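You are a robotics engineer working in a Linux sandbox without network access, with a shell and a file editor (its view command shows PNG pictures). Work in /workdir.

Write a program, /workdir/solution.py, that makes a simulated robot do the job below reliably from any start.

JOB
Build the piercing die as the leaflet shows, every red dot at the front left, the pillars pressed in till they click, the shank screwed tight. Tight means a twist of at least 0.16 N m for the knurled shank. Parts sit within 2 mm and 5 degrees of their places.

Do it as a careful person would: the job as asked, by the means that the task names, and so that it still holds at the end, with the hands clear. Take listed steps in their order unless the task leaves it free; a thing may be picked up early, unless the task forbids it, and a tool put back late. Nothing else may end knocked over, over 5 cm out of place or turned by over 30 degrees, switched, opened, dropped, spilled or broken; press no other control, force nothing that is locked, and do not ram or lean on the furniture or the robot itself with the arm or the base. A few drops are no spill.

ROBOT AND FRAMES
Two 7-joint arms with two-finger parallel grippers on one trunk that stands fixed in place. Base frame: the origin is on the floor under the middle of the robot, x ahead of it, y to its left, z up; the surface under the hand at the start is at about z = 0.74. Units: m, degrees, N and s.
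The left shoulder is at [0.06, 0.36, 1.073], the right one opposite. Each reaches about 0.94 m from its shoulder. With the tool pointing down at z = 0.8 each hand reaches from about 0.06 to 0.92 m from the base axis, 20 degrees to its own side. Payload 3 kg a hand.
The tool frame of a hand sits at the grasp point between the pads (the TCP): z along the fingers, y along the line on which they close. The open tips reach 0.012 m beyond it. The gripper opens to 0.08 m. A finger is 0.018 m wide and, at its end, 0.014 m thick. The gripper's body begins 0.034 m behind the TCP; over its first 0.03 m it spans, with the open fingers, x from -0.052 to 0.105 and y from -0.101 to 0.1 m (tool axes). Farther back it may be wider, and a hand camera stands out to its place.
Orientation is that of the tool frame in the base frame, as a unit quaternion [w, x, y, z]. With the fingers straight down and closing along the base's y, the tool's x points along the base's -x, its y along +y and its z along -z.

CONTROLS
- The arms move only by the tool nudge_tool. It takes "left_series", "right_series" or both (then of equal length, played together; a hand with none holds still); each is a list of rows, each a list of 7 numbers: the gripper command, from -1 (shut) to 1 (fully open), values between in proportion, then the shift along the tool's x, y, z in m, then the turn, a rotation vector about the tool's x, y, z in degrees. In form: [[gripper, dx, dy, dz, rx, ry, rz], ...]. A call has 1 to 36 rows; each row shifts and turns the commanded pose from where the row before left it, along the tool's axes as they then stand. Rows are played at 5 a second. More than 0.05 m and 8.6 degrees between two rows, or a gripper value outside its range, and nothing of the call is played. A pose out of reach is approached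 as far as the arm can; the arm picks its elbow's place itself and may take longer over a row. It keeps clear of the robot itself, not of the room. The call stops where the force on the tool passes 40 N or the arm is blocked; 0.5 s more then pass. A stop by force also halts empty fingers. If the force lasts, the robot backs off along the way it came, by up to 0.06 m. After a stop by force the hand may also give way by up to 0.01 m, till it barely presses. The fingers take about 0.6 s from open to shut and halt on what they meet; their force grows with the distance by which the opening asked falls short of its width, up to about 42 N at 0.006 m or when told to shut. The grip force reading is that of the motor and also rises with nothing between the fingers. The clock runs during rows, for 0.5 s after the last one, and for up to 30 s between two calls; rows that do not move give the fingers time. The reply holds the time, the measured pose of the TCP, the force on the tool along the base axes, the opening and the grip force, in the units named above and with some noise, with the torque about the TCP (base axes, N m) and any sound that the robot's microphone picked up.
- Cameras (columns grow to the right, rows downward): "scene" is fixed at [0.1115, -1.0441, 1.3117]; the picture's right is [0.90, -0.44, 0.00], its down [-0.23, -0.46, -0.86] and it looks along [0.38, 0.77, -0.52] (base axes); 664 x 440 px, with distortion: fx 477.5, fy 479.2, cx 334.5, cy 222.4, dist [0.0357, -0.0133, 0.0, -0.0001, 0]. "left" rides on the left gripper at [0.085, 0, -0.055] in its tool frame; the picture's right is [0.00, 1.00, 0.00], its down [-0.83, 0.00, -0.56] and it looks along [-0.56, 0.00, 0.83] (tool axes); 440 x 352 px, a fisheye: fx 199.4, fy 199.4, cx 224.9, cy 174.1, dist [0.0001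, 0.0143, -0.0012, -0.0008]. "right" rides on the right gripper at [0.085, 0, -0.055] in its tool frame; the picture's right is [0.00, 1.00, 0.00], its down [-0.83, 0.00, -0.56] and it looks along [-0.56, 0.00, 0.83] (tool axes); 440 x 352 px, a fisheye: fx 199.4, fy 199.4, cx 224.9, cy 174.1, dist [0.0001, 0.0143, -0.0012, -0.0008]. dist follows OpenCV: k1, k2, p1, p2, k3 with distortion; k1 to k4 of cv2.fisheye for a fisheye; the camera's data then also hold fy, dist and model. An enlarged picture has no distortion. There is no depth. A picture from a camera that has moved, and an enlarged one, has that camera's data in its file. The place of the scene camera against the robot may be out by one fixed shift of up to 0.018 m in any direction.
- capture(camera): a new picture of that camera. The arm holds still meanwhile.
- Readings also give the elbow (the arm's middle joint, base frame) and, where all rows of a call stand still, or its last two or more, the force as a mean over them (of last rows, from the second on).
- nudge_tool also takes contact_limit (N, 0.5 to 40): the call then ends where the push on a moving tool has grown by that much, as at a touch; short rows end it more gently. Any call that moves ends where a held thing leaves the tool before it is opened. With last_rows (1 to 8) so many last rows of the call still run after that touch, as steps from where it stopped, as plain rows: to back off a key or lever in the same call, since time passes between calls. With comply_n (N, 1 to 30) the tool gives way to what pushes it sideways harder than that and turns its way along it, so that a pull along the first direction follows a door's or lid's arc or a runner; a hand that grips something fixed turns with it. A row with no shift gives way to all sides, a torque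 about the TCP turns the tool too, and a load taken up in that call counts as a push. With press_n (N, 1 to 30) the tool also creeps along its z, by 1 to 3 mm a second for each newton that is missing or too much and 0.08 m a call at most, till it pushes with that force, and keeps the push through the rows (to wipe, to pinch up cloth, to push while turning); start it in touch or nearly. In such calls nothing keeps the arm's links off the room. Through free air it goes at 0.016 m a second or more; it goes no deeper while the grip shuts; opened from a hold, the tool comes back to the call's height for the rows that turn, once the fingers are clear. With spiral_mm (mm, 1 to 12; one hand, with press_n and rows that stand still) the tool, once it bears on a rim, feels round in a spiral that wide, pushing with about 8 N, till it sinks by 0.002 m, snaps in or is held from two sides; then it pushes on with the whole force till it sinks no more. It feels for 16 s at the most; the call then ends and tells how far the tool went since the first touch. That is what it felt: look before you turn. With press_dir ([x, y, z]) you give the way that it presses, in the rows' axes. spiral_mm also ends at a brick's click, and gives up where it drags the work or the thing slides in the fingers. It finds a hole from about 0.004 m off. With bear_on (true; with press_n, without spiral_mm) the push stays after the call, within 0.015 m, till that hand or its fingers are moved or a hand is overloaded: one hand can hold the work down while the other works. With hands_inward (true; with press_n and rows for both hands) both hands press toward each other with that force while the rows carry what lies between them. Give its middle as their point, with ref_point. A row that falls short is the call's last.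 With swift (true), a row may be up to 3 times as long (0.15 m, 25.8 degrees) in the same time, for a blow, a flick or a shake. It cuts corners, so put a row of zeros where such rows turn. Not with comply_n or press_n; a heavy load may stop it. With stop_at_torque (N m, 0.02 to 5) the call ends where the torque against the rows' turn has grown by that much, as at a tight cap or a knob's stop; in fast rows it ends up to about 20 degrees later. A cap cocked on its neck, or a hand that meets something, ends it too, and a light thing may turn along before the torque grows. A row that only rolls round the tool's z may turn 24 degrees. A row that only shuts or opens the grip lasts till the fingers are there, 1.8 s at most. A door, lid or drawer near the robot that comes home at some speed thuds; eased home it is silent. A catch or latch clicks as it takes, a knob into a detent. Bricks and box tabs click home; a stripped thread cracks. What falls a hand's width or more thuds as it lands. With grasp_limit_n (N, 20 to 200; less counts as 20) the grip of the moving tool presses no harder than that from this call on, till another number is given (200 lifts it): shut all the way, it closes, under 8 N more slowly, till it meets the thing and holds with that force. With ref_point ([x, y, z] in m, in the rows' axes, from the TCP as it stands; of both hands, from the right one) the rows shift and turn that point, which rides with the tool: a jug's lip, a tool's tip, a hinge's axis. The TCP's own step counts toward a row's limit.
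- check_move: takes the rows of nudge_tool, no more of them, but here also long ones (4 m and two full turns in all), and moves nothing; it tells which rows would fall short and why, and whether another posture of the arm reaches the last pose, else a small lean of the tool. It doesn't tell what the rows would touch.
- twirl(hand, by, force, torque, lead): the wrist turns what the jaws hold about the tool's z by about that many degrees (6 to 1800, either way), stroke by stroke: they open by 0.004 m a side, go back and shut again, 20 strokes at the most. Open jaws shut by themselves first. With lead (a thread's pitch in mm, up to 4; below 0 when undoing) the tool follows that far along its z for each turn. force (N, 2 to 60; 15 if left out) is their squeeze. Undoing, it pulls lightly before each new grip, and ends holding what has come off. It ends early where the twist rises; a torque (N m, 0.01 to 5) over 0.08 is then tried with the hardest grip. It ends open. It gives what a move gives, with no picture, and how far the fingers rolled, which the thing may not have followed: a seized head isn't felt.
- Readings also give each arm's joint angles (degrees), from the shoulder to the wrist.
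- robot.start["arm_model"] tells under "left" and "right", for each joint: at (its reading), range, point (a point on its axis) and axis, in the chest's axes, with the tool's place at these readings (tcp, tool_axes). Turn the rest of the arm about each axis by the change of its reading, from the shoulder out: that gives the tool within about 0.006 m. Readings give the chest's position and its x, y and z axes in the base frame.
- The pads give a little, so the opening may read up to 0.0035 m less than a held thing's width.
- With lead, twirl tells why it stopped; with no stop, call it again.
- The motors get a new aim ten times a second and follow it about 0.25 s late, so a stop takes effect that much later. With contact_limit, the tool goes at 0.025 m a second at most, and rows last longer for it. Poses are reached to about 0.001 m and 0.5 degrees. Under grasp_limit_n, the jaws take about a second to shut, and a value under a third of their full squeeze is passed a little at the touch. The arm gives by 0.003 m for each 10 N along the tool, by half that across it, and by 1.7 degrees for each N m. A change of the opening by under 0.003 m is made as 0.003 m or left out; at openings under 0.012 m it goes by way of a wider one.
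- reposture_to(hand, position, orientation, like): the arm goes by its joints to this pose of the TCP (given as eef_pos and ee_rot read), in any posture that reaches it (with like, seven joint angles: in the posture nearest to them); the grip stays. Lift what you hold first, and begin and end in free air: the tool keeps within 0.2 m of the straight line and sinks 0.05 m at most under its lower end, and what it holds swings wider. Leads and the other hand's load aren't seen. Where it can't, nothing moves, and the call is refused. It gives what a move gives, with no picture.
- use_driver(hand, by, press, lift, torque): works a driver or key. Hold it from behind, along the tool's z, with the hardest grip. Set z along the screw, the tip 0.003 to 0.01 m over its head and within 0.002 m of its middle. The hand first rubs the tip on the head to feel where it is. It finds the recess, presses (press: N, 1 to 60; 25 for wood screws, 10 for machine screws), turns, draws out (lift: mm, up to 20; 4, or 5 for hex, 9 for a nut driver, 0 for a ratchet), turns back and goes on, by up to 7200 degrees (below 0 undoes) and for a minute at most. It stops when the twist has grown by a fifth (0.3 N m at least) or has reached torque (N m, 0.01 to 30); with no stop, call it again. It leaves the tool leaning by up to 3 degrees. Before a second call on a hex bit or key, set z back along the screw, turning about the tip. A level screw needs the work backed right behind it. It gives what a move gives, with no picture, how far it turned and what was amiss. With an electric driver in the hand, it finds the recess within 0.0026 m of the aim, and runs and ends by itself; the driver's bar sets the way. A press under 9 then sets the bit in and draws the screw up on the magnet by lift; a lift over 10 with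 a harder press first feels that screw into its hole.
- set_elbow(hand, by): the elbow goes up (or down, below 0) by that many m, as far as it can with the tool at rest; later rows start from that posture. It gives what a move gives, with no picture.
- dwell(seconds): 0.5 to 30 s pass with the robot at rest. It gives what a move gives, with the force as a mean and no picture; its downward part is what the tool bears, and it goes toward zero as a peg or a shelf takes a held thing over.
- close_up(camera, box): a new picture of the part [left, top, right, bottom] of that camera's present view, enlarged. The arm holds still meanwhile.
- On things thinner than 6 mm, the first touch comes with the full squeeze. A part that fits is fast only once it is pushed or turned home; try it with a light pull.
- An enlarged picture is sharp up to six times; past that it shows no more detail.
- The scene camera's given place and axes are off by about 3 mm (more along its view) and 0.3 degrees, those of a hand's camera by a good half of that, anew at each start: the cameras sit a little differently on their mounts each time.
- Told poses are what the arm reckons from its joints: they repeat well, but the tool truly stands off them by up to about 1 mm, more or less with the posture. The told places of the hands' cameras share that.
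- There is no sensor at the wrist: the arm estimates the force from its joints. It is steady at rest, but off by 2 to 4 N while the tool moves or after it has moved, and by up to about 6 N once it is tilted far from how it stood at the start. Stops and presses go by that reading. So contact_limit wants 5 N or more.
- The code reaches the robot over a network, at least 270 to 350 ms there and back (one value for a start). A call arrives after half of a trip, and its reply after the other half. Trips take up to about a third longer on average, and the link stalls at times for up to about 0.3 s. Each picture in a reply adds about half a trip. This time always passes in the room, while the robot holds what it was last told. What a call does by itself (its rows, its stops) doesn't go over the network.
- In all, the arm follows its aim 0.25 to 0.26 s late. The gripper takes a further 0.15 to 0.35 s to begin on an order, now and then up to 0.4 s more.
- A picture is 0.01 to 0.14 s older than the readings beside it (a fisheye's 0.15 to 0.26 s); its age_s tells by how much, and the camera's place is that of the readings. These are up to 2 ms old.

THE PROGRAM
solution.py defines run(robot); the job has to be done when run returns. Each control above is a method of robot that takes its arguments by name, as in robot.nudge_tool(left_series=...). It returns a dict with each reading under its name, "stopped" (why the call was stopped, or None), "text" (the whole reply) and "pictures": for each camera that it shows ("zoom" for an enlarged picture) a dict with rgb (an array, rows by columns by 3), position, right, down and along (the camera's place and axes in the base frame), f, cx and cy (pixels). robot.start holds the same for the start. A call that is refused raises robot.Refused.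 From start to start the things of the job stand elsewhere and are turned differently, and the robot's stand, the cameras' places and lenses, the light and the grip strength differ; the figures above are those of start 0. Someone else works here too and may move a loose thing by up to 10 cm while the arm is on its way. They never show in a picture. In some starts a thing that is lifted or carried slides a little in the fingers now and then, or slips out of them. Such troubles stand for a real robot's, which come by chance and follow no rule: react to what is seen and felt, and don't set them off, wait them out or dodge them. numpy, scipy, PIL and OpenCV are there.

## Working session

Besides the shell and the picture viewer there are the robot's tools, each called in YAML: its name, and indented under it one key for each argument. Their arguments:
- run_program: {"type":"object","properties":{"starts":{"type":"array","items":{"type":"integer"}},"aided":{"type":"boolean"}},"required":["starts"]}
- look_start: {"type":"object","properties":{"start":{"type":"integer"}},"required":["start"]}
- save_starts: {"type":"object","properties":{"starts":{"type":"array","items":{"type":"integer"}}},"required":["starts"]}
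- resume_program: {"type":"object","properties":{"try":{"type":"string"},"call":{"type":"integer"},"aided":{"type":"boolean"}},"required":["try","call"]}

Start 0 reads:
time: 0.0
left_eef_pos: [0.5707, 0.0389, 1.0757]
left_ee_rot: [-0.001, -0.001, 1.0, 0.0]
left_force: [0.0, 0.1, 0.2]
left_torque: [-0.02, 0.0, 0.01]
left_width: 0.08
left_grip_force: 0.1
left_joint angles: [27.4, 9.4, 5.0, 105.8, -0.8, 64.9, 32.8]
left_elbow: [0.1739, 0.2932, 1.3711]
right_eef_pos: [0.5323, -0.3491, 0.9972]
right_ee_rot: [-0.001, -0.001, 1.0, 0.001]
right_force: [-0.3, -0.2, 0.1]
right_torque: [0.0, -0.02, 0.01]
right_width: 0.08
right_grip_force: 0.0
right_joint angles: [0.8, -7.2, 0.4, 138.7, 0.1, 48.6, 1.1]
right_elbow: [0.1019, -0.3589, 1.3969]
chest position: [0.0001, 0.0001, 1.0729]
chest axes: [[1.0, 0.0004, 0.0], [-0.0004, 1.0, 0.0], [0.0, 0.0, 1.0]]
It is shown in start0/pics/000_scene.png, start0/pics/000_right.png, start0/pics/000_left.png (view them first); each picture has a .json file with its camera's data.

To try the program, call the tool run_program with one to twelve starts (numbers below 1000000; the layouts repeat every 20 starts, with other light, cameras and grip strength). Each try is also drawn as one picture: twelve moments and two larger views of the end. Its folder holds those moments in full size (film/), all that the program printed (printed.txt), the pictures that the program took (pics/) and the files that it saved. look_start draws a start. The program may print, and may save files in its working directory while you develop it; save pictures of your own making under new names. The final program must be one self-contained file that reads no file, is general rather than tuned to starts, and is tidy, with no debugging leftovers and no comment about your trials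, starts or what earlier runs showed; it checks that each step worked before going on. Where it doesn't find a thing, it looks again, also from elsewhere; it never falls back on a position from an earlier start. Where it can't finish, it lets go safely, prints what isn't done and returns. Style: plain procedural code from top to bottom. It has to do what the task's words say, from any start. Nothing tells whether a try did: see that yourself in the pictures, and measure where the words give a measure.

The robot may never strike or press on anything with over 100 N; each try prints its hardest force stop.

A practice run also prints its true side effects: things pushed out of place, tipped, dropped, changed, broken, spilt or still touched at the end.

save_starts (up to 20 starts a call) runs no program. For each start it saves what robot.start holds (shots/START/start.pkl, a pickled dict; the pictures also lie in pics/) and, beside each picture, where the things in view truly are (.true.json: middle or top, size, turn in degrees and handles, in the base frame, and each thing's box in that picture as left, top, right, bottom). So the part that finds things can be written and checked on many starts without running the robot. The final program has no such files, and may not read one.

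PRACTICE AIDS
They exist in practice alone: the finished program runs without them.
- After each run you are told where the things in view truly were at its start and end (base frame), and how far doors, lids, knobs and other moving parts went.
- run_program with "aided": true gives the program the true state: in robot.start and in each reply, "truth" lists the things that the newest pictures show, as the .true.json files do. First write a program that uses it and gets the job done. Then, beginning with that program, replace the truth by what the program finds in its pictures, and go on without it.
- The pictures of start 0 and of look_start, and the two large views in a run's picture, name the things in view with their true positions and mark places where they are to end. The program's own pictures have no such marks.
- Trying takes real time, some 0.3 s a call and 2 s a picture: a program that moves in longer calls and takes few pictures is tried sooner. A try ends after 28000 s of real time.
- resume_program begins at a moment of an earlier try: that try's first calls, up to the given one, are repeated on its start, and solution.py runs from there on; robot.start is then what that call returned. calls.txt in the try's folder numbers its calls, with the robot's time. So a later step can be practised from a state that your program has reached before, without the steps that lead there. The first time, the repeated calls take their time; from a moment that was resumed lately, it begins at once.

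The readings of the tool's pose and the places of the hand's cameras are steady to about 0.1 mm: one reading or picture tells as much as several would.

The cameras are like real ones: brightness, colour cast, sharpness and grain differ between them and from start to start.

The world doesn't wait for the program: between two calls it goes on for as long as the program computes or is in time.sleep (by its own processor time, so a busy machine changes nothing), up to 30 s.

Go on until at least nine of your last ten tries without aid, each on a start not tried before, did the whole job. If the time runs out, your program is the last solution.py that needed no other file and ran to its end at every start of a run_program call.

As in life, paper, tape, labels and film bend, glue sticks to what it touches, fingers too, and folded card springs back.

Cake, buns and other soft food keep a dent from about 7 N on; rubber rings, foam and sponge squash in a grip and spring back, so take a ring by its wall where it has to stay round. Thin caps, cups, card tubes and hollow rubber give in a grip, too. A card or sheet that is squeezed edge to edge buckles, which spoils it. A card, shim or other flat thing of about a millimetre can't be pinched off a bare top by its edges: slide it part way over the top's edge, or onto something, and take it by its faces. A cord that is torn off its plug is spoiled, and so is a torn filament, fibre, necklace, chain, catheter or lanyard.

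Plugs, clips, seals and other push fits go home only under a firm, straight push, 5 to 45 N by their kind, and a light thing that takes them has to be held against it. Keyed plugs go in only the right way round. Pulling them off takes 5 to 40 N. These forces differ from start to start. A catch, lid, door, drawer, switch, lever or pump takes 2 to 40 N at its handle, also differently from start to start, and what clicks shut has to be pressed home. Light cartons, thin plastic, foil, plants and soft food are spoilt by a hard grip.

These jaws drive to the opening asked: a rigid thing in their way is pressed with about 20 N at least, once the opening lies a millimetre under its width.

```bash
cd /workdir; ls -laR . | head -50; for f in start0/pics/*.json; do echo $f; cat $f; echo; done; nproc; free -g; python3 -V
```

```text
.:
total 16
drwxr-xr-x  4 agent agent 4096 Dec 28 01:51 .
drwxr-xr-x 22 root  root  4096 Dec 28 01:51 ..
drwxr-xr-x  2 agent agent 4096 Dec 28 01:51 pics
drwxr-xr-x  3 agent agent 4096 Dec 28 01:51 start0

./pics:
total 8
drwxr-xr-x 2 agent agent 4096 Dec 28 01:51 .
drwxr-xr-x 4 agent agent 4096 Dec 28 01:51 ..

./start0:
total 12
drwxr-xr-x 3 agent agent 4096 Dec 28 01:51 .
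drwxr-xr-x 4 agent agent 4096 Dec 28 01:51 ..
drwxr-xr-x 2 agent agent 4096 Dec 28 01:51 pics

./start0/pics:
total 860
drwxr-xr-x 2 agent agent   4096 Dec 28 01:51 .
drwxr-xr-x 3 agent agent   4096 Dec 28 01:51 ..
-rw-r--r-- 1 agent agent    272 Jan  1  1970 000_left.json
-rw-r--r-- 1 agent agent 217865 Jan  1  1970 000_left.png
-rw-r--r-- 1 agent agent    272 Jan  1  1970 000_right.json
-rw-r--r-- 1 agent agent 247800 Jan  1  1970 000_right.png
-rw-r--r-- 1 agent agent    274 Jan  1  1970 000_scene.json
-rw-r--r-- 1 agent agent 385780 Jan  1  1970 000_scene.png
start0/pics/000_left.json
{"position": [0.4855, 0.0385, 1.1313], "right": [-0.0016, 1.0, -0.0023], "down": [0.8275, 0.0026, 0.5614], "along": [0.5614, -0.001, -0.8275], "f": 199.4, "cx": 224.9, "cy": 174.1, "fy": 199.4, "dist": [0.0001, 0.0143, -0.0012, -0.0008], "model": "fisheye", "age_s": 0.21}
start0/pics/000_right.json
{"position": [0.4476, -0.3483, 1.0526], "right": [-0.0018, 1.0, -0.0013], "down": [0.8275, 0.0022, 0.5614], "along": [0.5614, -0.0, -0.8275], "f": 199.4, "cx": 224.9, "cy": 174.1, "fy": 199.4, "dist": [0.0001, 0.0143, -0.0012, -0.0008], "model": "fisheye", "age_s": 0.217}
start0/pics/000_scene.json
{"position": [0.1115, -1.0441, 1.3117], "right": [0.8987, -0.4385, 0.0], "down": [-0.2263, -0.4638, -0.8566], "along": [0.3756, 0.7698, -0.516], "f": 477.5, "cx": 334.5, "cy": 222.4, "fy": 479.2, "dist": [0.0357, -0.0133, 0.0, -0.0001, 0], "model": "radial", "age_s": 0.048}
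2
               total        used        free      shared  buff/cache   available
Mem:               3           0           3           0           0           3
Swap:              0           0           0
Python 3.13.15
```

View /workdir/start0/pics/000_scene.png

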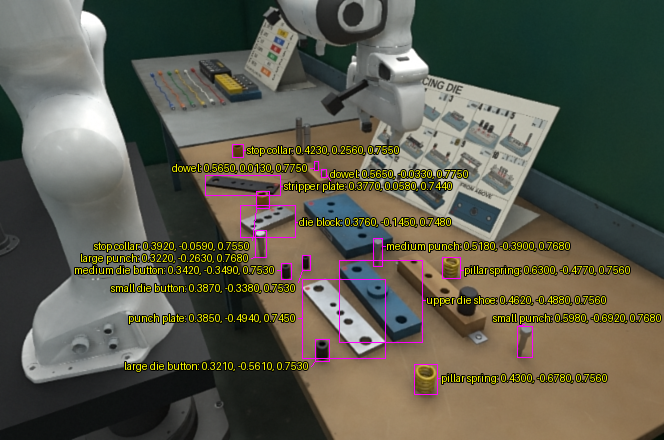

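View /workdir/start0/pics/000_right.png

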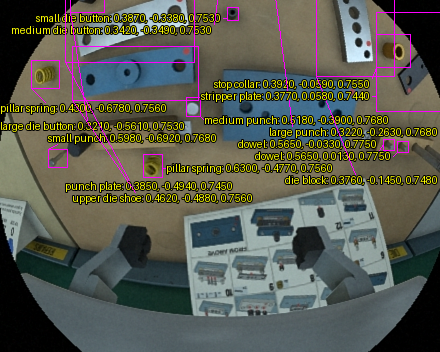

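View /workdir/start0/pics/000_left.png

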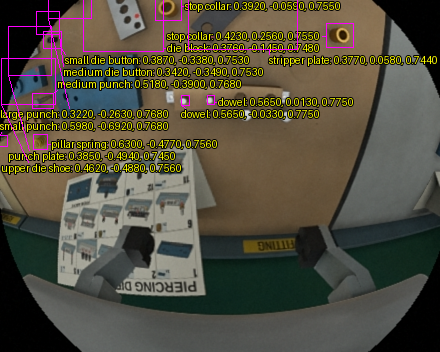

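save_starts:
  starts: [0,1,2,3,4,5,6,7,8,9,10,11,12,13,14,15,16,17,18,19]

```text
shots/0: start.pkl, pics/000_scene.true.json, pics/000_right.true.json, pics/000_left.true.json
shots/1: start.pkl, pics/000_scene.true.json, pics/000_right.true.json, pics/000_left.true.json
shots/2: start.pkl, pics/000_scene.true.json, pics/000_right.true.json, pics/000_left.true.json
shots/3: start.pkl, pics/000_scene.true.json, pics/000_right.true.json, pics/000_left.true.json
shots/4: start.pkl, pics/000_scene.true.json, pics/000_right.true.json, pics/000_left.true.json
shots/5: start.pkl, pics/000_scene.true.json, pics/000_right.true.json, pics/000_left.true.json
shots/6: start.pkl, pics/000_scene.true.json, pics/000_right.true.json, pics/000_left.true.json
shots/7: start.pkl, pics/000_scene.true.json, pics/000_right.true.json, pics/000_left.true.json
shots/8: start.pkl, pics/000_scene.true.json, pics/000_right.true.json, pics/000_left.true.json
shots/9: start.pkl, pics/000_scene.true.json, pics/000_right.true.json, pics/000_left.true.json
shots/10: start.pkl, pics/000_scene.true.json, pics/000_right.true.json, pics/000_left.true.json
shots/11: start.pkl, pics/000_scene.true.json, pics/000_right.true.json, pics/000_left.true.json
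shots/12: start.pkl, pics/000_scene.true.json, pics/000_right.true.json, pics/000_left.true.json
shots/13: start.pkl, pics/000_scene.true.json, pics/000_right.true.json, pics/000_left.true.json
shots/14: start.pkl, pics/000_scene.true.json, pics/000_right.true.json, pics/000_left.true.json
shots/15: start.pkl, pics/000_scene.true.json, pics/000_right.true.json, pics/000_left.true.json
shots/16: start.pkl, pics/000_scene.true.json, pics/000_right.true.json, pics/000_left.true.json
shots/17: start.pkl, pics/000_scene.true.json, pics/000_right.true.json, pics/000_left.true.json
shots/18: start.pkl, pics/000_scene.true.json, pics/000_right.true.json, pics/000_left.true.json
shots/19: start.pkl, pics/000_scene.true.json, pics/000_right.true.json, pics/000_left.true.json
```

```bash
cd /workdir; ls -R shots | head -30; cat shots/0/pics/*scene.true.json; python3 -c "
import pickle
d=pickle.load(open('shots/0/start.pkl','rb'))
for k,v in d.items():
    if k!='pictures': print(k,v)
    else:
        for c,p in v.items(): print(c,{a:(b if a!='rgb' else b.shape) for a,b in p.items()})
"; pip list 2>/dev/null
```

```text
shots:
0
1
10
11
12
13
14
15
16
17
18
19
2
3
4
5
6
7
8
9

shots/0:
pics
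start.pkl

shots/0/pics:
000_left.json
000_left.png
000_left.true.json
{"time_s": 0.0, "things": [{"name": "dowel", "centre": [0.565, 0.013, 0.775], "size": [0.012, 0.012, 0.028], "yaw": -90.0, "tilt": 0, "foot_top_z": [0.761, 0.789], "box": [314, 161, 318, 170]}, {"name": "stop collar", "centre": [0.423, 0.256, 0.755], "size": [0.03, 0.03, 0.03], "yaw": 135.0, "tilt": 0, "foot_top_z": [0.74, 0.77], "box": [232, 144, 243, 157]}, {"name": "pillar spring", "centre": [0.63, -0.477, 0.756], "size": [0.03, 0.03, 0.032], "yaw": -127.0, "tilt": 0, "foot_top_z": [0.74, 0.772], "box": [442, 257, 460, 278]}, {"name": "dowel", "centre": [0.565, -0.033, 0.775], "size": [0.012, 0.012, 0.028], "yaw": -90.0, "tilt": 0, "foot_top_z": [0.761, 0.789], "box": [321, 169, 326, 177]}, {"name": "stop collar", "centre": [0.392, -0.059, 0.755], "size": [0.03, 0.03, 0.03], "yaw": 1.0, "tilt": 0, "foot_top_z": [0.74, 0.77], "box": [256, 191, 269, 208]}, {"name": "pillar spring", "centre": [0.43, -0.678, 0.756], "size": [0.03, 0.03, 0.032], "yaw": 24.0, "tilt": 0, "foot_top_z": [0.74, 0.772], "box": [414, 364, 437, 394]}, {"name": "small die button", "centre": [0.387, -0.338, 0.753], "size": [0.014, 0.014, 0.026], "yaw": -46.0, "tilt": 0, "foot_top_z": [0.74, 0.766], "box": [302, 255, 310, 270]}, {"name": "small punch", "centre": [0.598, -0.692, 0.768], "size": [0.016, 0.016, 0.056], "yaw": -162.0, "tilt": 0, "foot_top_z": [0.74, 0.796], "box": [517, 326, 532, 357]}, {"name": "medium die button", "centre": [0.342, -0.349, 0.753], "size": [0.017, 0.017, 0.026], "yaw": 123.0, "tilt": 0, "foot_top_z": [0.74, 0.766], "box": [281, 263, 291, 279]}, {"name": "medium punch", "centre": [0.518, -0.39, 0.768], "size": [0.018, 0.018, 0.056], "yaw": 0.0, "tilt": 0, "foot_top_z": [0.74, 0.796], "box": [373, 238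, 382, 266]}, {"name": "large die button", "centre": [0.321, -0.561, 0.753], "size": [0.02, 0.02, 0.026], "yaw": -2.0, "tilt": 0, "foot_top_z": [0.74, 0.766], "box": [315, 339, 329, 361]}, {"name": "large punch", "centre": [0.322, -0.263, 0.768], "size": [0.02, 0.02, 0.056], "yaw": -40.0, "tilt": 0, "foot_top_z": [0.74, 0.796], "box": [255, 230, 266, 257]}, {"name": "die block", "centre": [0.376, -0.145, 0.748], "size": [0.112, 0.054, 0.016], "yaw": -164.0, "tilt": 0, "foot_top_z": [0.74, 0.756], "box": [240, 205, 295, 237]}, {"name": "stripper plate", "centre": [0.377, 0.058, 0.744], "size": [0.188, 0.05, 0.008], "yaw": 139.0, "tilt": 0, "foot_top_z": [0.74, 0.748], "box": [205, 175, 280, 195]}, {"name": "punch plate", "centre": [0.385, -0.494, 0.745], "size": [0.188, 0.05, 0.01], "yaw": -85.0, "tilt": 0, "foot_top_z": [0.74, 0.75], "box": [302, 279, 385, 358]}, {"name": "upper die shoe", "centre": [0.462, -0.488, 0.756], "size": [0.192, 0.054, 0.033], "yaw": -90.0, "tilt": 0, "foot_top_z": [0.74, 0.773], "box": [339, 260, 422, 342]}]}stopped None
text time: 0.0
left_eef_pos: [0.5707, 0.0389, 1.0757]
left_ee_rot: [-0.001, -0.001, 1.0, 0.0]
left_force: [0.0, 0.1, 0.2]
left_torque: [-0.02, 0.0, 0.01]
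left_width: 0.08
left_grip_force: 0.1
left_joint angles: [27.4, 9.4, 5.0, 105.8, -0.8, 64.9, 32.8]
left_elbow: [0.1739, 0.2932, 1.3711]
right_eef_pos: [0.5323, -0.3491, 0.9972]
right_ee_rot: [-0.001, -0.001, 1.0, 0.001]
right_force: [-0.3, -0.2, 0.1]
right_torque: [0.0, -0.02, 0.01]
right_width: 0.08
right_grip_force: 0.0
right_joint angles: [0.8, -7.2, 0.4, 138.7, 0.1, 48.6, 1.1]
right_elbow: [0.1019, -0.3589, 1.3969]
chest position: [0.0001, 0.0001, 1.0729]
chest axes: [[1.0, 0.0004, 0.0], [-0.0004, 1.0, 0.0], [0.0, 0.0, 1.0]]
time 0.0
left_eef_pos [0.5707, 0.0389, 1.0757]
left_ee_rot [-0.001, -0.001, 1.0, 0.0]
left_force [0.0, 0.1, 0.2]
left_torque [-0.02, 0.0, 0.01]
left_width 0.08
left_grip_force 0.1
left_joint angles [27.4, 9.4, 5.0, 105.8, -0.8, 64.9, 32.8]
left_elbow [0.1739, 0.2932, 1.3711]
right_eef_pos [0.5323, -0.3491, 0.9972]
right_ee_rot [-0.001, -0.001, 1.0, 0.001]
right_force [-0.3, -0.2, 0.1]
right_torque [0.0, -0.02, 0.01]
right_width 0.08
right_grip_force 0.0
right_joint angles [0.8, -7.2, 0.4, 138.7, 0.1, 48.6, 1.1]
right_elbow [0.1019, -0.3589, 1.3969]
chest position [0.0001, 0.0001, 1.0729]
chest axes [[1.0, 0.0004, 0.0], [-0.0004, 1.0, 0.0], [0.0, 0.0, 1.0]]
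scene {'position': array([ 0.1115, -1.0441,  1.3117]), 'right': array([ 0.8987, -0.4385,  0.    ]), 'down': array([-0.2263, -0.4638, -0.8566]), 'along': array([ 0.3756,  0.7698, -0.516 ]), 'f': 477.5, 'cx': 334.5, 'cy': 222.4, 'fy': 479.2, 'dist': array([ 0.0357, -0.0133,  0.    , -0.0001,  0.    ]), 'model': 'radial', 'age_s': 0.048, 'rgb': (440, 664, 3)}
right {'position': array([ 0.4476, -0.3483,  1.0526]), 'right': array([-0.0018,  1.    , -0.0013]), 'down': array([0.8275, 0.0022, 0.5614]), 'along': array([ 0.5614, -0.    , -0.8275]), 'f': 199.4, 'cx': 224.9, 'cy': 174.1, 'fy': 199.4, 'dist': array([ 0.0001,  0.0143, -0.0012, -0.0008]), 'model': 'fisheye', 'age_s': 0.217, 'rgb': (352, 440, 3)}
left {'position': array([0.4855, 0.0385, 1.1313]), 'right': array([-0.0016,  1.    , -0.0023]), 'down': array([0.8275, 0.0026, 0.5614]), 'along': array([ 0.5614, -0.001 , -0.8275]), 'f': 199.4, 'cx': 224.9, 'cy': 174.1, 'fy': 199.4, 'dist': array([ 0.0001,  0.0143, -0.0012, -0.0008]), 'model': 'fisheye', 'age_s': 0.21, 'rgb': (352, 440, 3)}
arm_model {'left': {'at': [27.43, 9.39, 5.03, 105.79, -0.85, 64.91, 32.8], 'range': [[-164.0, 164.0], [-99.0, 99.0], [-164.0, 164.0], [6.0, 174.0], [-164.0, 164.0], [-33.0, 179.0], [-209.0, 119.0]], 'point': [[0.06, 0.36, 0.0], [0.06, 0.36, 0.0], [0.1058, 0.3362, 0.3118], [0.1744, 0.2925, 0.2984], [0.4968, 0.0864, 0.2099], [0.4968, 0.0864, 0.2099], [0.5707, 0.0388, 0.1028]], 'axis': [[0.0, 0.0, -1.0], [0.4606, 0.8876, 0.0], [-0.1448, 0.0752, -0.9866], [0.5357, 0.8443, -0.0143], [-0.7611, 0.4901, 0.4248], [0.541, 0.841, -0.001], [0.0012, 0.0003, 1.0]], 'slides': [False, False, False, False, False, False, False], 'tcp': [0.5706, 0.0387, 0.0028], 'tool_axes': [[-1.0, -0.0008, 0.0012], [-0.0008, 1.0, -0.0003], [-0.0012, -0.0003, -1.0]]}, 'right':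 {'at': [0.84, -7.21, 0.44, 138.7, 0.14, 48.57, 1.13], 'range': [[-164.0, 164.0], [-99.0, 99.0], [-164.0, 164.0], [6.0, 174.0], [-164.0, 164.0], [-33.0, 179.0], [-209.0, 119.0]], 'point': [[0.06, -0.36, 0.0], [0.06, -0.36, 0.0], [0.0203, -0.3606, 0.3135], [0.1022, -0.3587, 0.3239], [0.4444, -0.3513, 0.1313], [0.4444, -0.3513, 0.1313], [0.5322, -0.3494, 0.0242]], 'axis': [[0.0, 0.0, 1.0], [-0.0147, 0.9999, 0.0], [-0.1255, -0.0018, 0.9921], [-0.0223, 0.9998, -0.001], [0.7489, 0.0161, -0.6625], [-0.0207, 0.9998, 0.0009], [-0.0011, 0.0009, -1.0]], 'slides': [False, False, False, False, False, False, False], 'tcp': [0.5321, -0.3493, -0.0758], 'tool_axes': [[-1.0, -0.0009, 0.0011], [-0.0009, 1.0, 0.0009], [-0.0011, 0.0009, -1.0]]}}
```

```bash
cd /workdir; cat > solution.py <<'E'
def run(robot):
    print(robot.start.get('truth'))
    for box in ([360,70,560,240],[380,75,480,160],[460,90,560,190],[360,140,460,220],[440,160,540,245],[280,110,350,190],[295,180,400,260],[390,250,500,350],[295,255,430,365],[200,170,300,260]):
        r=robot.close_up(camera='scene',box=box)
        print({k:(v if k!='rgb' else v.shape) for k,v in r['pictures']['zoom'].items()})
        print(r['text'])
    for box in ([50,140,220,310],):
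        r=robot.close_up(camera='left',box=box)
        print({k:(v if k!='rgb' else v.shape) for k,v in r['pictures']['zoom'].items()})
    for box in ([180,180,400,320],):
        r=robot.close_up(camera='right',box=box)
        print({k:(v if k!='rgb' else v.shape) for k,v in r['pictures']['zoom'].items()})
    print([x for x in dir(robot)])
E
python3 - <<'E'
from PIL import Image
ims=[Image.open(f'/workdir/shots/{i}/pics/000_scene.png') for i in range(20)]
for j in range(0,20,6):
    W=Image.new('RGB',(664*3,440*2))
    for k,im in enumerate(ims[j:j+6]): W.paste(im,((k%3)*664,(k//3)*440))
    W.save(f'/tmp/sc{j}.png')
E
```

```text
(no output)
```

run_program:
  starts: [0]
  aided: true

```text
start 0: the program ran to its end; ended at 6 s after 12 calls; force stops 0; side effects: none; picture: runs/002_start0/film.png
truly, at the start (base frame, m): dowel middle [0.565, 0.013, 0.775], turned -90.0 degrees; stop collar middle [0.423, 0.256, 0.755], turned 135.0 degrees; pillar spring middle [0.63, -0.477, 0.756], turned -127.0 degrees; dowel middle [0.565, -0.033, 0.775], turned -90.0 degrees; stop collar middle [0.392, -0.059, 0.755], turned 1.0 degrees; pillar spring middle [0.43, -0.678, 0.756], turned 24.0 degrees; small die button middle [0.387, -0.338, 0.753], turned -46.0 degrees; small punch middle [0.598, -0.692, 0.768], turned -162.0 degrees; medium die button middle [0.342, -0.349, 0.753], turned 123.0 degrees; medium punch middle [0.518, -0.39, 0.768], turned 0.0 degrees; large die button middle [0.321, -0.561, 0.753], turned -2.0 degrees; large punch middle [0.322, -0.263, 0.768], turned -40.0 degrees; die block middle [0.376, -0.145, 0.748], turned -164.0 degrees; stripper plate middle [0.377, 0.058, 0.744], turned 139.0 degrees; punch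 plate middle [0.385, -0.494, 0.745], turned -85.0 degrees; upper die shoe middle [0.462, -0.488, 0.756], turned -90.0 degrees
truly, at the end (base frame, m): dowel middle [0.565, 0.013, 0.775], turned -90.0 degrees; stop collar middle [0.423, 0.256, 0.755], turned 135.0 degrees; pillar spring middle [0.63, -0.477, 0.756], turned -127.0 degrees; dowel middle [0.565, -0.033, 0.775], turned -90.0 degrees; stop collar middle [0.392, -0.059, 0.755], turned 1.0 degrees; pillar spring middle [0.43, -0.678, 0.756], turned 24.0 degrees; small die button middle [0.387, -0.338, 0.753], turned -46.0 degrees; small punch middle [0.598, -0.692, 0.768], turned -162.0 degrees; medium die button middle [0.342, -0.349, 0.753], turned 123.0 degrees; medium punch middle [0.518, -0.39, 0.768], turned 0.0 degrees; large die button middle [0.321, -0.561, 0.753], turned -2.0 degrees; large punch middle [0.322, -0.263, 0.768], turned -40.0 degrees; die block middle [0.376, -0.145, 0.748], turned -164.0 degrees; stripper plate middle [0.377, 0.058, 0.744], turned 139.0 degrees; punch plate middle [0.385, -0.494, 0.745], turned -85.0 degrees; upper die shoe middle [0.462, -0.488, 0.756], turned -90.0 degrees
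 own
{'position': array([ 0.1115, -1.0441,  1.3117]), 'right': array([ 0.8987, -0.4385,  0.    ]), 'down': array([-0.2263, -0.4638, -0.8566]), 'along': array([ 0.3756,  0.7698, -0.516 ]), 'f': 2645.0, 'cx': 439.7, 'cy': 619.3, 'age_s': 0.048, 'rgb': (441, 664, 3)}
5.54 times; it has an f, cx and cy of its own
{'position': array([ 0.1115, -1.0441,  1.3117]), 'right': array([ 0.8987, -0.4385,  0.    ]), 'down': array([-0.2263, -0.4638, -0.8566]), 'along': array([ 0.3756,  0.7698, -0.516 ]), 'f': 2639.6, 'cx': 260.1, 'cy': 233.2, 'age_s': 0.046, 'rgb': (441, 664, 3)}
5.53 times; it has an f, cx and cy of its own
{'position': array([ 0.1115, -1.0441,  1.3117]), 'right': array([ 0.8987, -0.4385,  0.    ]), 'down': array([-0.2263, -0.4638, -0.8566]), 'along': array([ 0.3756,  0.7698, -0.516 ]), 'f': 2117.2, 'cx': -156.1, 'cy': -121.6, 'age_s': 0.048, 'rgb': (441, 664, 3)}
4.43 times; it has an f, cx and cy of its own
{'position': array([ 0.1115, -1.0441,  1.3117]), 'right': array([ 0.8987, -0.4385,  0.    ]), 'down': array([-0.2263, -0.4638, -0.8566]), 'along': array([ 0.3756,  0.7698, -0.516 ]), 'f': 1926.6, 'cx': 219.2, 'cy': -131.1, 'age_s': 0.04, 'rgb': (441, 664, 3)}
4.03 times; it has an f, cx and cy of its own
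{'position': array([ 0.1115, -1.0441,  1.3117]), 'right': array([ 0.8987, -0.4385,  0.    ]), 'down': array([-0.2263, -0.4638, -0.8566]), 'along': array([ 0.3756,  0.7698, -0.516 ]), 'f': 2345.5, 'cx': 745.9, 'cy': 256.3, 'age_s': 0.036, 'rgb': (441, 664, 3)}
4.91 times; it has an f, cx and cy of its own
{'position': array([0.4855, 0.0385, 1.1313]), 'right': array([-0.0016,  1.    , -0.0024]), 'down': array([0.8275, 0.0026, 0.5614]), 'along': array([ 0.5614, -0.001 , -0.8275]), 'f': 293.7, 'cx': 447.2, 'cy': 80.6, 'age_s': 0.213, 'rgb': (440, 440, 3)}
{'position': array([ 0.4474, -0.3485,  1.0526]), 'right': array([-0.0018,  1.    , -0.0013]), 'down': array([0.8275, 0.0023, 0.5615]), 'along': array([ 0.5615, -0.    , -0.8275]), 'f': 181.4, 'cx': 50.8, 'cy': 50.8, 'age_s': 0.219, 'rgb': (440, 440, 3)}
['Refused', '__class__', '__delattr__', '__dict__', '__dir__', '__doc__', '__eq__', '__firstlineno__', '__format__', '__ge__', '__getattr__', '__getattribute__', '__getstate__', '__gt__', '__hash__', '__init__', '__init_subclass__', '__le__', '__lt__', '__module__', '__ne__', '__new__', '__reduce__', '__reduce_ex__', '__repr__', '__setattr__', '__sizeof__', '__static_attributes__', '__str__', '__subclasshook__', '__weakref__', '_answer', '_n', 'start']
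```

View /tmp/sc0.png

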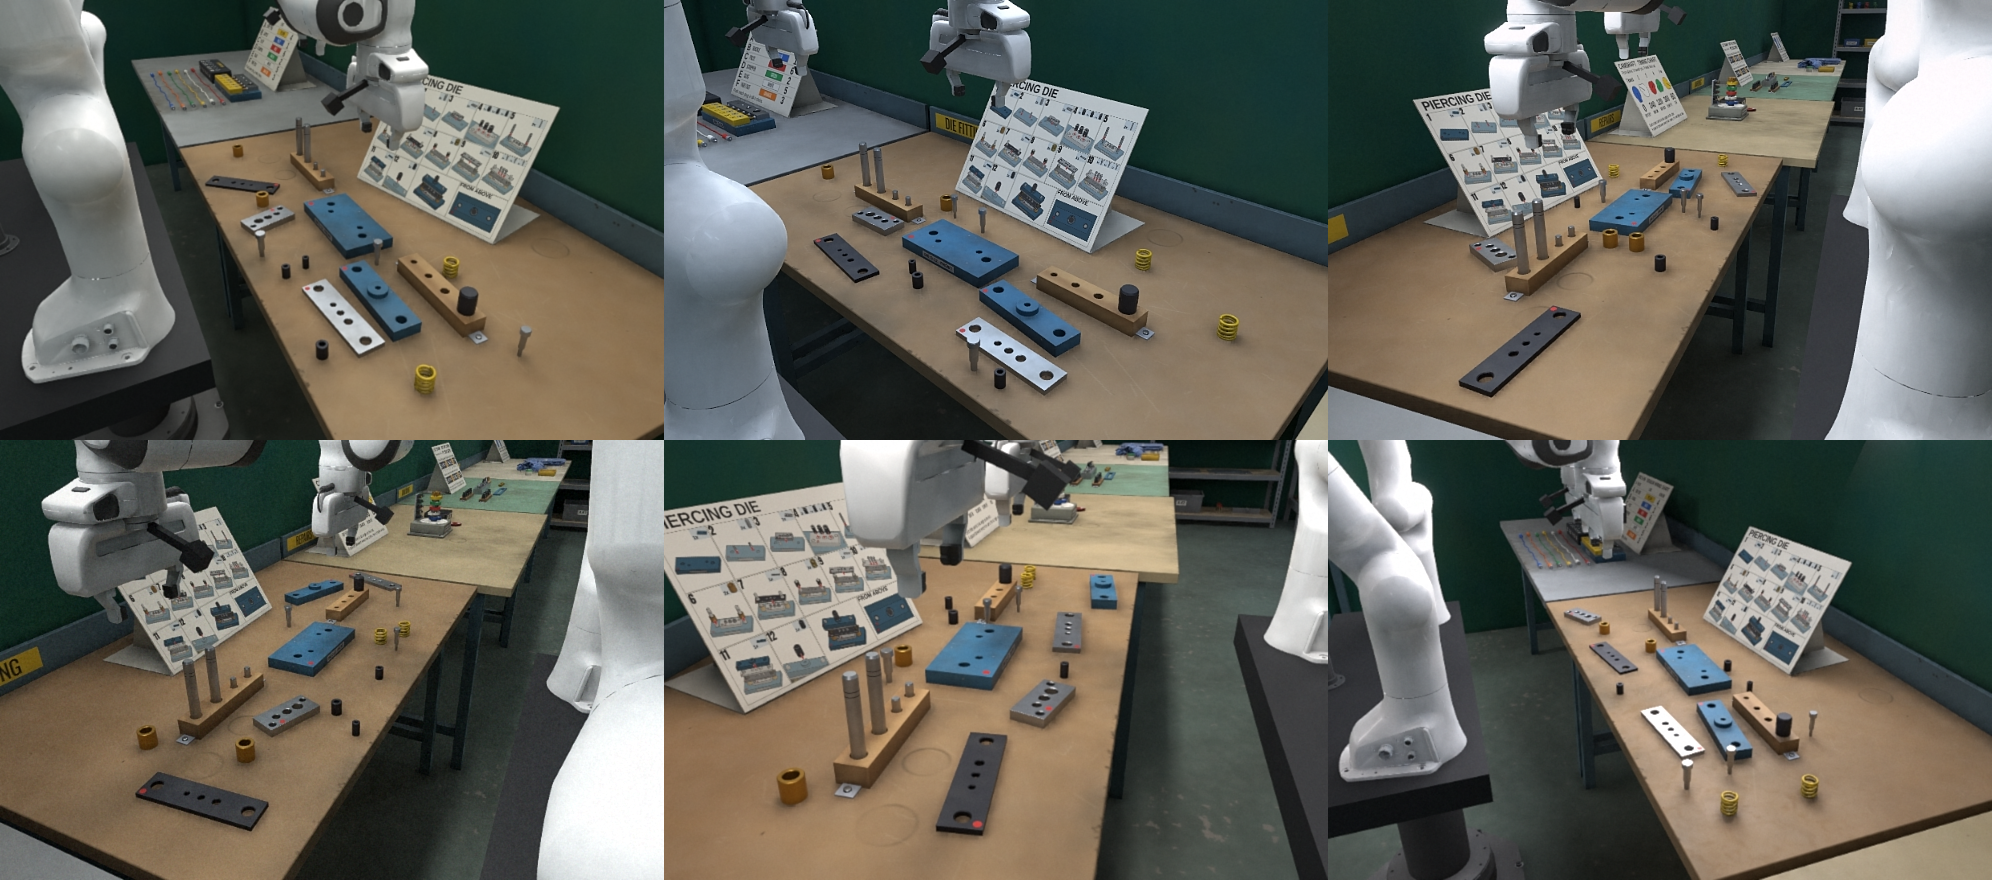

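```bash
cd /workdir; ls -R runs | head -60; head -c 5000 runs/002_start0/printed.txt; cat runs/002_start0/calls.txt
```

```text
runs:
002_start0

runs/002_start0:
calls.txt
film
film.png
pics
printed.txt
solution.py

runs/002_start0/film:
00_0s.png
01_0s.png
02_0s.png
03_5s.png
04_5s.png
05_5s.png
06_5s.png
07_5s.png
08_5s.png
09_6s.png
10_6s.png
11_6s.png

runs/002_start0/pics:
000_left.json
000_left.png
000_right.json
000_right.png
000_scene.json
000_scene.png
001_zoom.json
001_zoom.png
002_zoom.json
002_zoom.png
003_zoom.json
003_zoom.png
004_zoom.json
004_zoom.png
005_zoom.json
005_zoom.png
006_zoom.json
006_zoom.png
007_zoom.json
007_zoom.png
008_zoom.json
008_zoom.png
009_zoom.json
009_zoom.png
010_zoom.json
010_zoom.png
011_zoom.json
011_zoom.png
013_zoom.json
013_zoom.png
[{'name': 'dowel', 'centre': [0.565, 0.013, 0.775], 'size': [0.012, 0.012, 0.028], 'yaw': -90.0, 'tilt': 0, 'foot_top_z': [0.761, 0.789]}, {'name': 'stop collar', 'centre': [0.423, 0.256, 0.755], 'size': [0.03, 0.03, 0.03], 'yaw': 135.0, 'tilt': 0, 'foot_top_z': [0.74, 0.77]}, {'name': 'pillar spring', 'centre': [0.63, -0.477, 0.756], 'size': [0.03, 0.03, 0.032], 'yaw': -127.0, 'tilt': 0, 'foot_top_z': [0.74, 0.772]}, {'name': 'dowel', 'centre': [0.565, -0.033, 0.775], 'size': [0.012, 0.012, 0.028], 'yaw': -90.0, 'tilt': 0, 'foot_top_z': [0.761, 0.789]}, {'name': 'stop collar', 'centre': [0.392, -0.059, 0.755], 'size': [0.03, 0.03, 0.03], 'yaw': 1.0, 'tilt': 0, 'foot_top_z': [0.74, 0.77]}, {'name': 'pillar spring', 'centre': [0.43, -0.678, 0.756], 'size': [0.03, 0.03, 0.032], 'yaw': 24.0, 'tilt': 0, 'foot_top_z': [0.74, 0.772]}, {'name': 'small die button', 'centre': [0.387, -0.338, 0.753], 'size': [0.014, 0.014, 0.026], 'yaw': -46.0, 'tilt': 0, 'foot_top_z': [0.74, 0.766]}, {'name': 'small punch',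 'centre': [0.598, -0.692, 0.768], 'size': [0.016, 0.016, 0.056], 'yaw': -162.0, 'tilt': 0, 'foot_top_z': [0.74, 0.796]}, {'name': 'medium die button', 'centre': [0.342, -0.349, 0.753], 'size': [0.017, 0.017, 0.026], 'yaw': 123.0, 'tilt': 0, 'foot_top_z': [0.74, 0.766]}, {'name': 'medium punch', 'centre': [0.518, -0.39, 0.768], 'size': [0.018, 0.018, 0.056], 'yaw': 0.0, 'tilt': 0, 'foot_top_z': [0.74, 0.796]}, {'name': 'large die button', 'centre': [0.321, -0.561, 0.753], 'size': [0.02, 0.02, 0.026], 'yaw': -2.0, 'tilt': 0, 'foot_top_z': [0.74, 0.766]}, {'name': 'large punch', 'centre': [0.322, -0.263, 0.768], 'size': [0.02, 0.02, 0.056], 'yaw': -40.0, 'tilt': 0, 'foot_top_z': [0.74, 0.796]}, {'name': 'die block', 'centre': [0.376, -0.145, 0.748], 'size': [0.112, 0.054, 0.016], 'yaw': -164.0, 'tilt': 0, 'foot_top_z': [0.74, 0.756]}, {'name': 'stripper plate', 'centre': [0.377, 0.058, 0.744], 'size': [0.188, 0.05, 0.008], 'yaw': 139.0, 'tilt': 0, 'foot_top_z': [0.74, 0.748]}, {'name': 'punch plate', 'centre': [0.385, -0.494, 0.745], 'size': [0.188, 0.05, 0.01], 'yaw': -85.0, 'tilt': 0, 'foot_top_z': [0.74, 0.75]}, {'name': 'upper die shoe', 'centre': [0.462, -0.488, 0.756], 'size': [0.192, 0.054, 0.033], 'yaw': -90.0, 'tilt': 0, 'foot_top_z': [0.74, 0.773]}]
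{'position': array([ 0.1115, -1.0441,  1.3117]), 'right': array([ 0.8987, -0.4385,  0.    ]), 'down': array([-0.2263, -0.4638, -0.8566]), 'along': array([ 0.3756,  0.7698, -0.516 ]), 'f': 1246.1, 'cx': 6.6, 'cy': 394.8, 'age_s': 0.037, 'rgb': (441, 664, 3)}
2.61 times; it has an f, cx and cy of its own
{'position': array([ 0.1115, -1.0441,  1.3117]), 'right': array([ 0.8987, -0.4385,  0.    ]), 'down': array([-0.2263, -0.4638, -0.8566]), 'along': array([ 0.3756,  0.7698, -0.516 ]), 'f': 2492.2, 'cx': -164.7, 'cy': 763.7, 'age_s': 0.022, 'rgb': (441, 664, 3)}
5.22 times; it has an f, cx and cy of its own
{'position': array([ 0.1115, -1.0441,  1.3117]), 'right': array([ 0.8987, -0.4385,  0.    ]), 'down': array([-0.2263, -0.4638, -0.8566]), 'along': array([ 0.3756,  0.7698, -0.516 ]), 'f': 2119.0, 'cx': -442.1, 'cy': 582.7, 'age_s': 0.031, 'rgb': (441, 664, 3)}
4.44 times; it has an f, cx and cy of its own
{'position': array([ 0.1115, -1.0441,  1.3117]), 'right': array([ 0.8987, -0.4385,  0.    ]), 'down': array([-0.2263, -0.4638, -0.8566]), 'along': array([ 0.3756,  0.7698, -0.516 ]), 'f': 2642.4, 'cx': -85.2, 'cy': 453.7, 'age_s': 0.02, 'rgb': (441, 664, 3)}
5.53 times; it has an f, cx and cy of its own
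{'position': array([ 0.1115, -1.0441,  1.3117]), 'right': array([ 0.8987, -0.4385,  0.    ]), 'down': array([-0.2263, -0.4638, -0.8566]), 'along': array([ 0.3756,  0.7698, -0.516 ]), 'f': 2489.8, 'cx': -475.2, 'cy': 323.4, 'age_s': 0.029, 'rgb': (441, 664, 3)}
5.21 times; it has an f, cx and cy of its own
{'position': array([ 0.1115, -1.0441,  1.3117]), 'right': array([ 0.8987, -0.4385,  0.    ]), 'down': array([-0.2263, -0.4638, -0.8566]), 'along': array([ 0.3756,  0.7698, -0.516 ]), 'f': 2645.0, 'cx': 439.7, 'cy': 619.3, 'age_s': 0.048, 'rgb': (441, 664, 3)}
5.54 times; it has an f, cx and cy of its own
{'position': array([ 0.1115, -1.0441,  1.3117]), 'right': array([ 0.8987, -0.4385,  0.    ]), 'down': array([-0.2263, -0.4638, -0.8566]), 'along': array([ 0.3756,  0.7698, -0.516 ]), 'f': 2639.6, 'cx': 260.1, 'cy': 233.2, 'age_s': 0.046, 'rgb': (441, 664, 3)}
5.53 times; it has an f, cx and cy of its own
{'position': array([ 0.1115, -1.0441,  1.3117]), 'right': array([ 0.8987, -0.4385,  0.    ]), 'down': array([-0.2263, -0.4638, -0.8566]), 'along': array([ 0.3756,  0.7698, -0.516 ]), 'f': 2117.2, 'cx': -156.1, 'cy': -121.6, 'age_s': 0.048, 'rgb': (441, 664, 3)}
4.43 times; it has an f, cx and cy of its own
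{'position': array([ 0.1115, -1.0441,  1.3117]), 'right': array([ 0.8987, -0.4385,  0.    ]), 'down': array([-0.2263, -0.4638, -0.8566]), 'along': array([ 0.3756,  0.7698, -0.516 ]), 'f': 1926.6, 'cx': 219.2, 'cy': -131.1, 'age_s': 0.04, 'rgb': (441, 664, 3)}1 0.2 s close_up
2 0.7 s close_up
3 1.2 s close_up
4 1.7 s close_up
5 2.2 s close_up
6 2.7 s close_up
7 3.2 s close_up
8 3.8 s close_up
9 4.4 s close_up
10 4.9 s close_up
11 5.5 s close_up
12 6.0 s close_up
```

View /workdir/runs/002_start0/film.png

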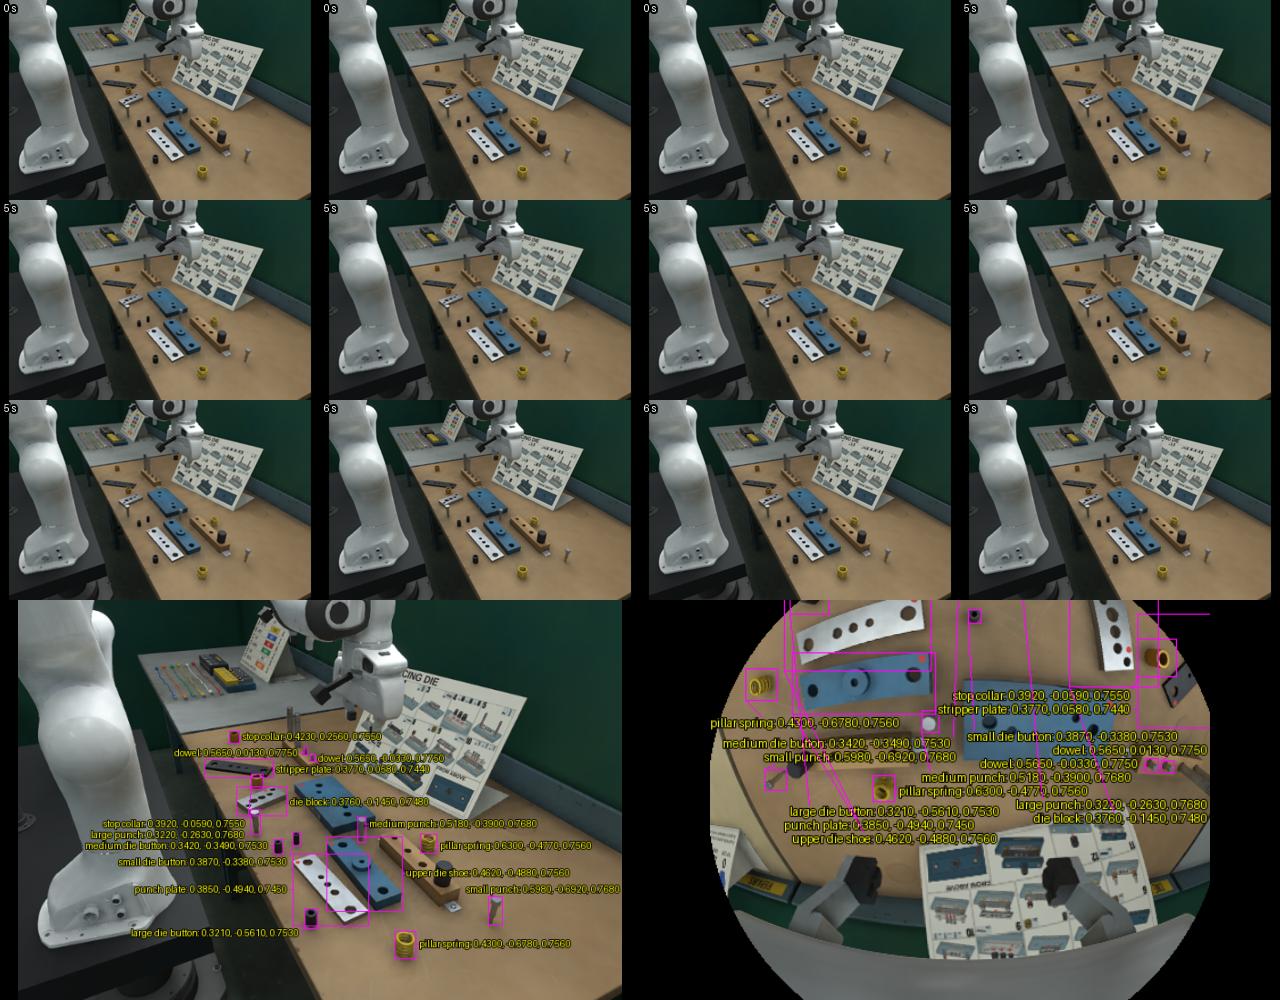

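```bash
cd /workdir; cat > mont.py <<'E'
import sys
from PIL import Image, ImageDraw
out=sys.argv[1]; n=int(sys.argv[2]); sc=float(sys.argv[3]); fs=sys.argv[4:]
ims=[Image.open(f).convert('RGB') for f in fs]
ims=[i.resize((int(i.width*sc),int(i.height*sc)),Image.LANCZOS) for i in ims]
w=max(i.width for i in ims);h=max(i.height for i in ims)
W=Image.new('RGB',(w*n,h*((len(ims)+n-1)//n)))
for k,im in enumerate(ims):
    ImageDraw.Draw(im).text((3,3),fs[k].split('/')[-1],fill=(255,255,0))
    W.paste(im,((k%n)*w,(k//n)*h))
W.save(out)
E
P=runs/002_start0/pics; python3 mont.py /tmp/a.png 2 1.4 $P/002_zoom.png $P/003_zoom.png $P/004_zoom.png $P/005_zoom.png;  python3 mont.py /tmp/b.png 3 1 $P/006_zoom.png $P/007_zoom.png $P/008_zoom.png $P/009_zoom.png $P/010_zoom.png $P/011_zoom.png
```

```text
(no output)
```

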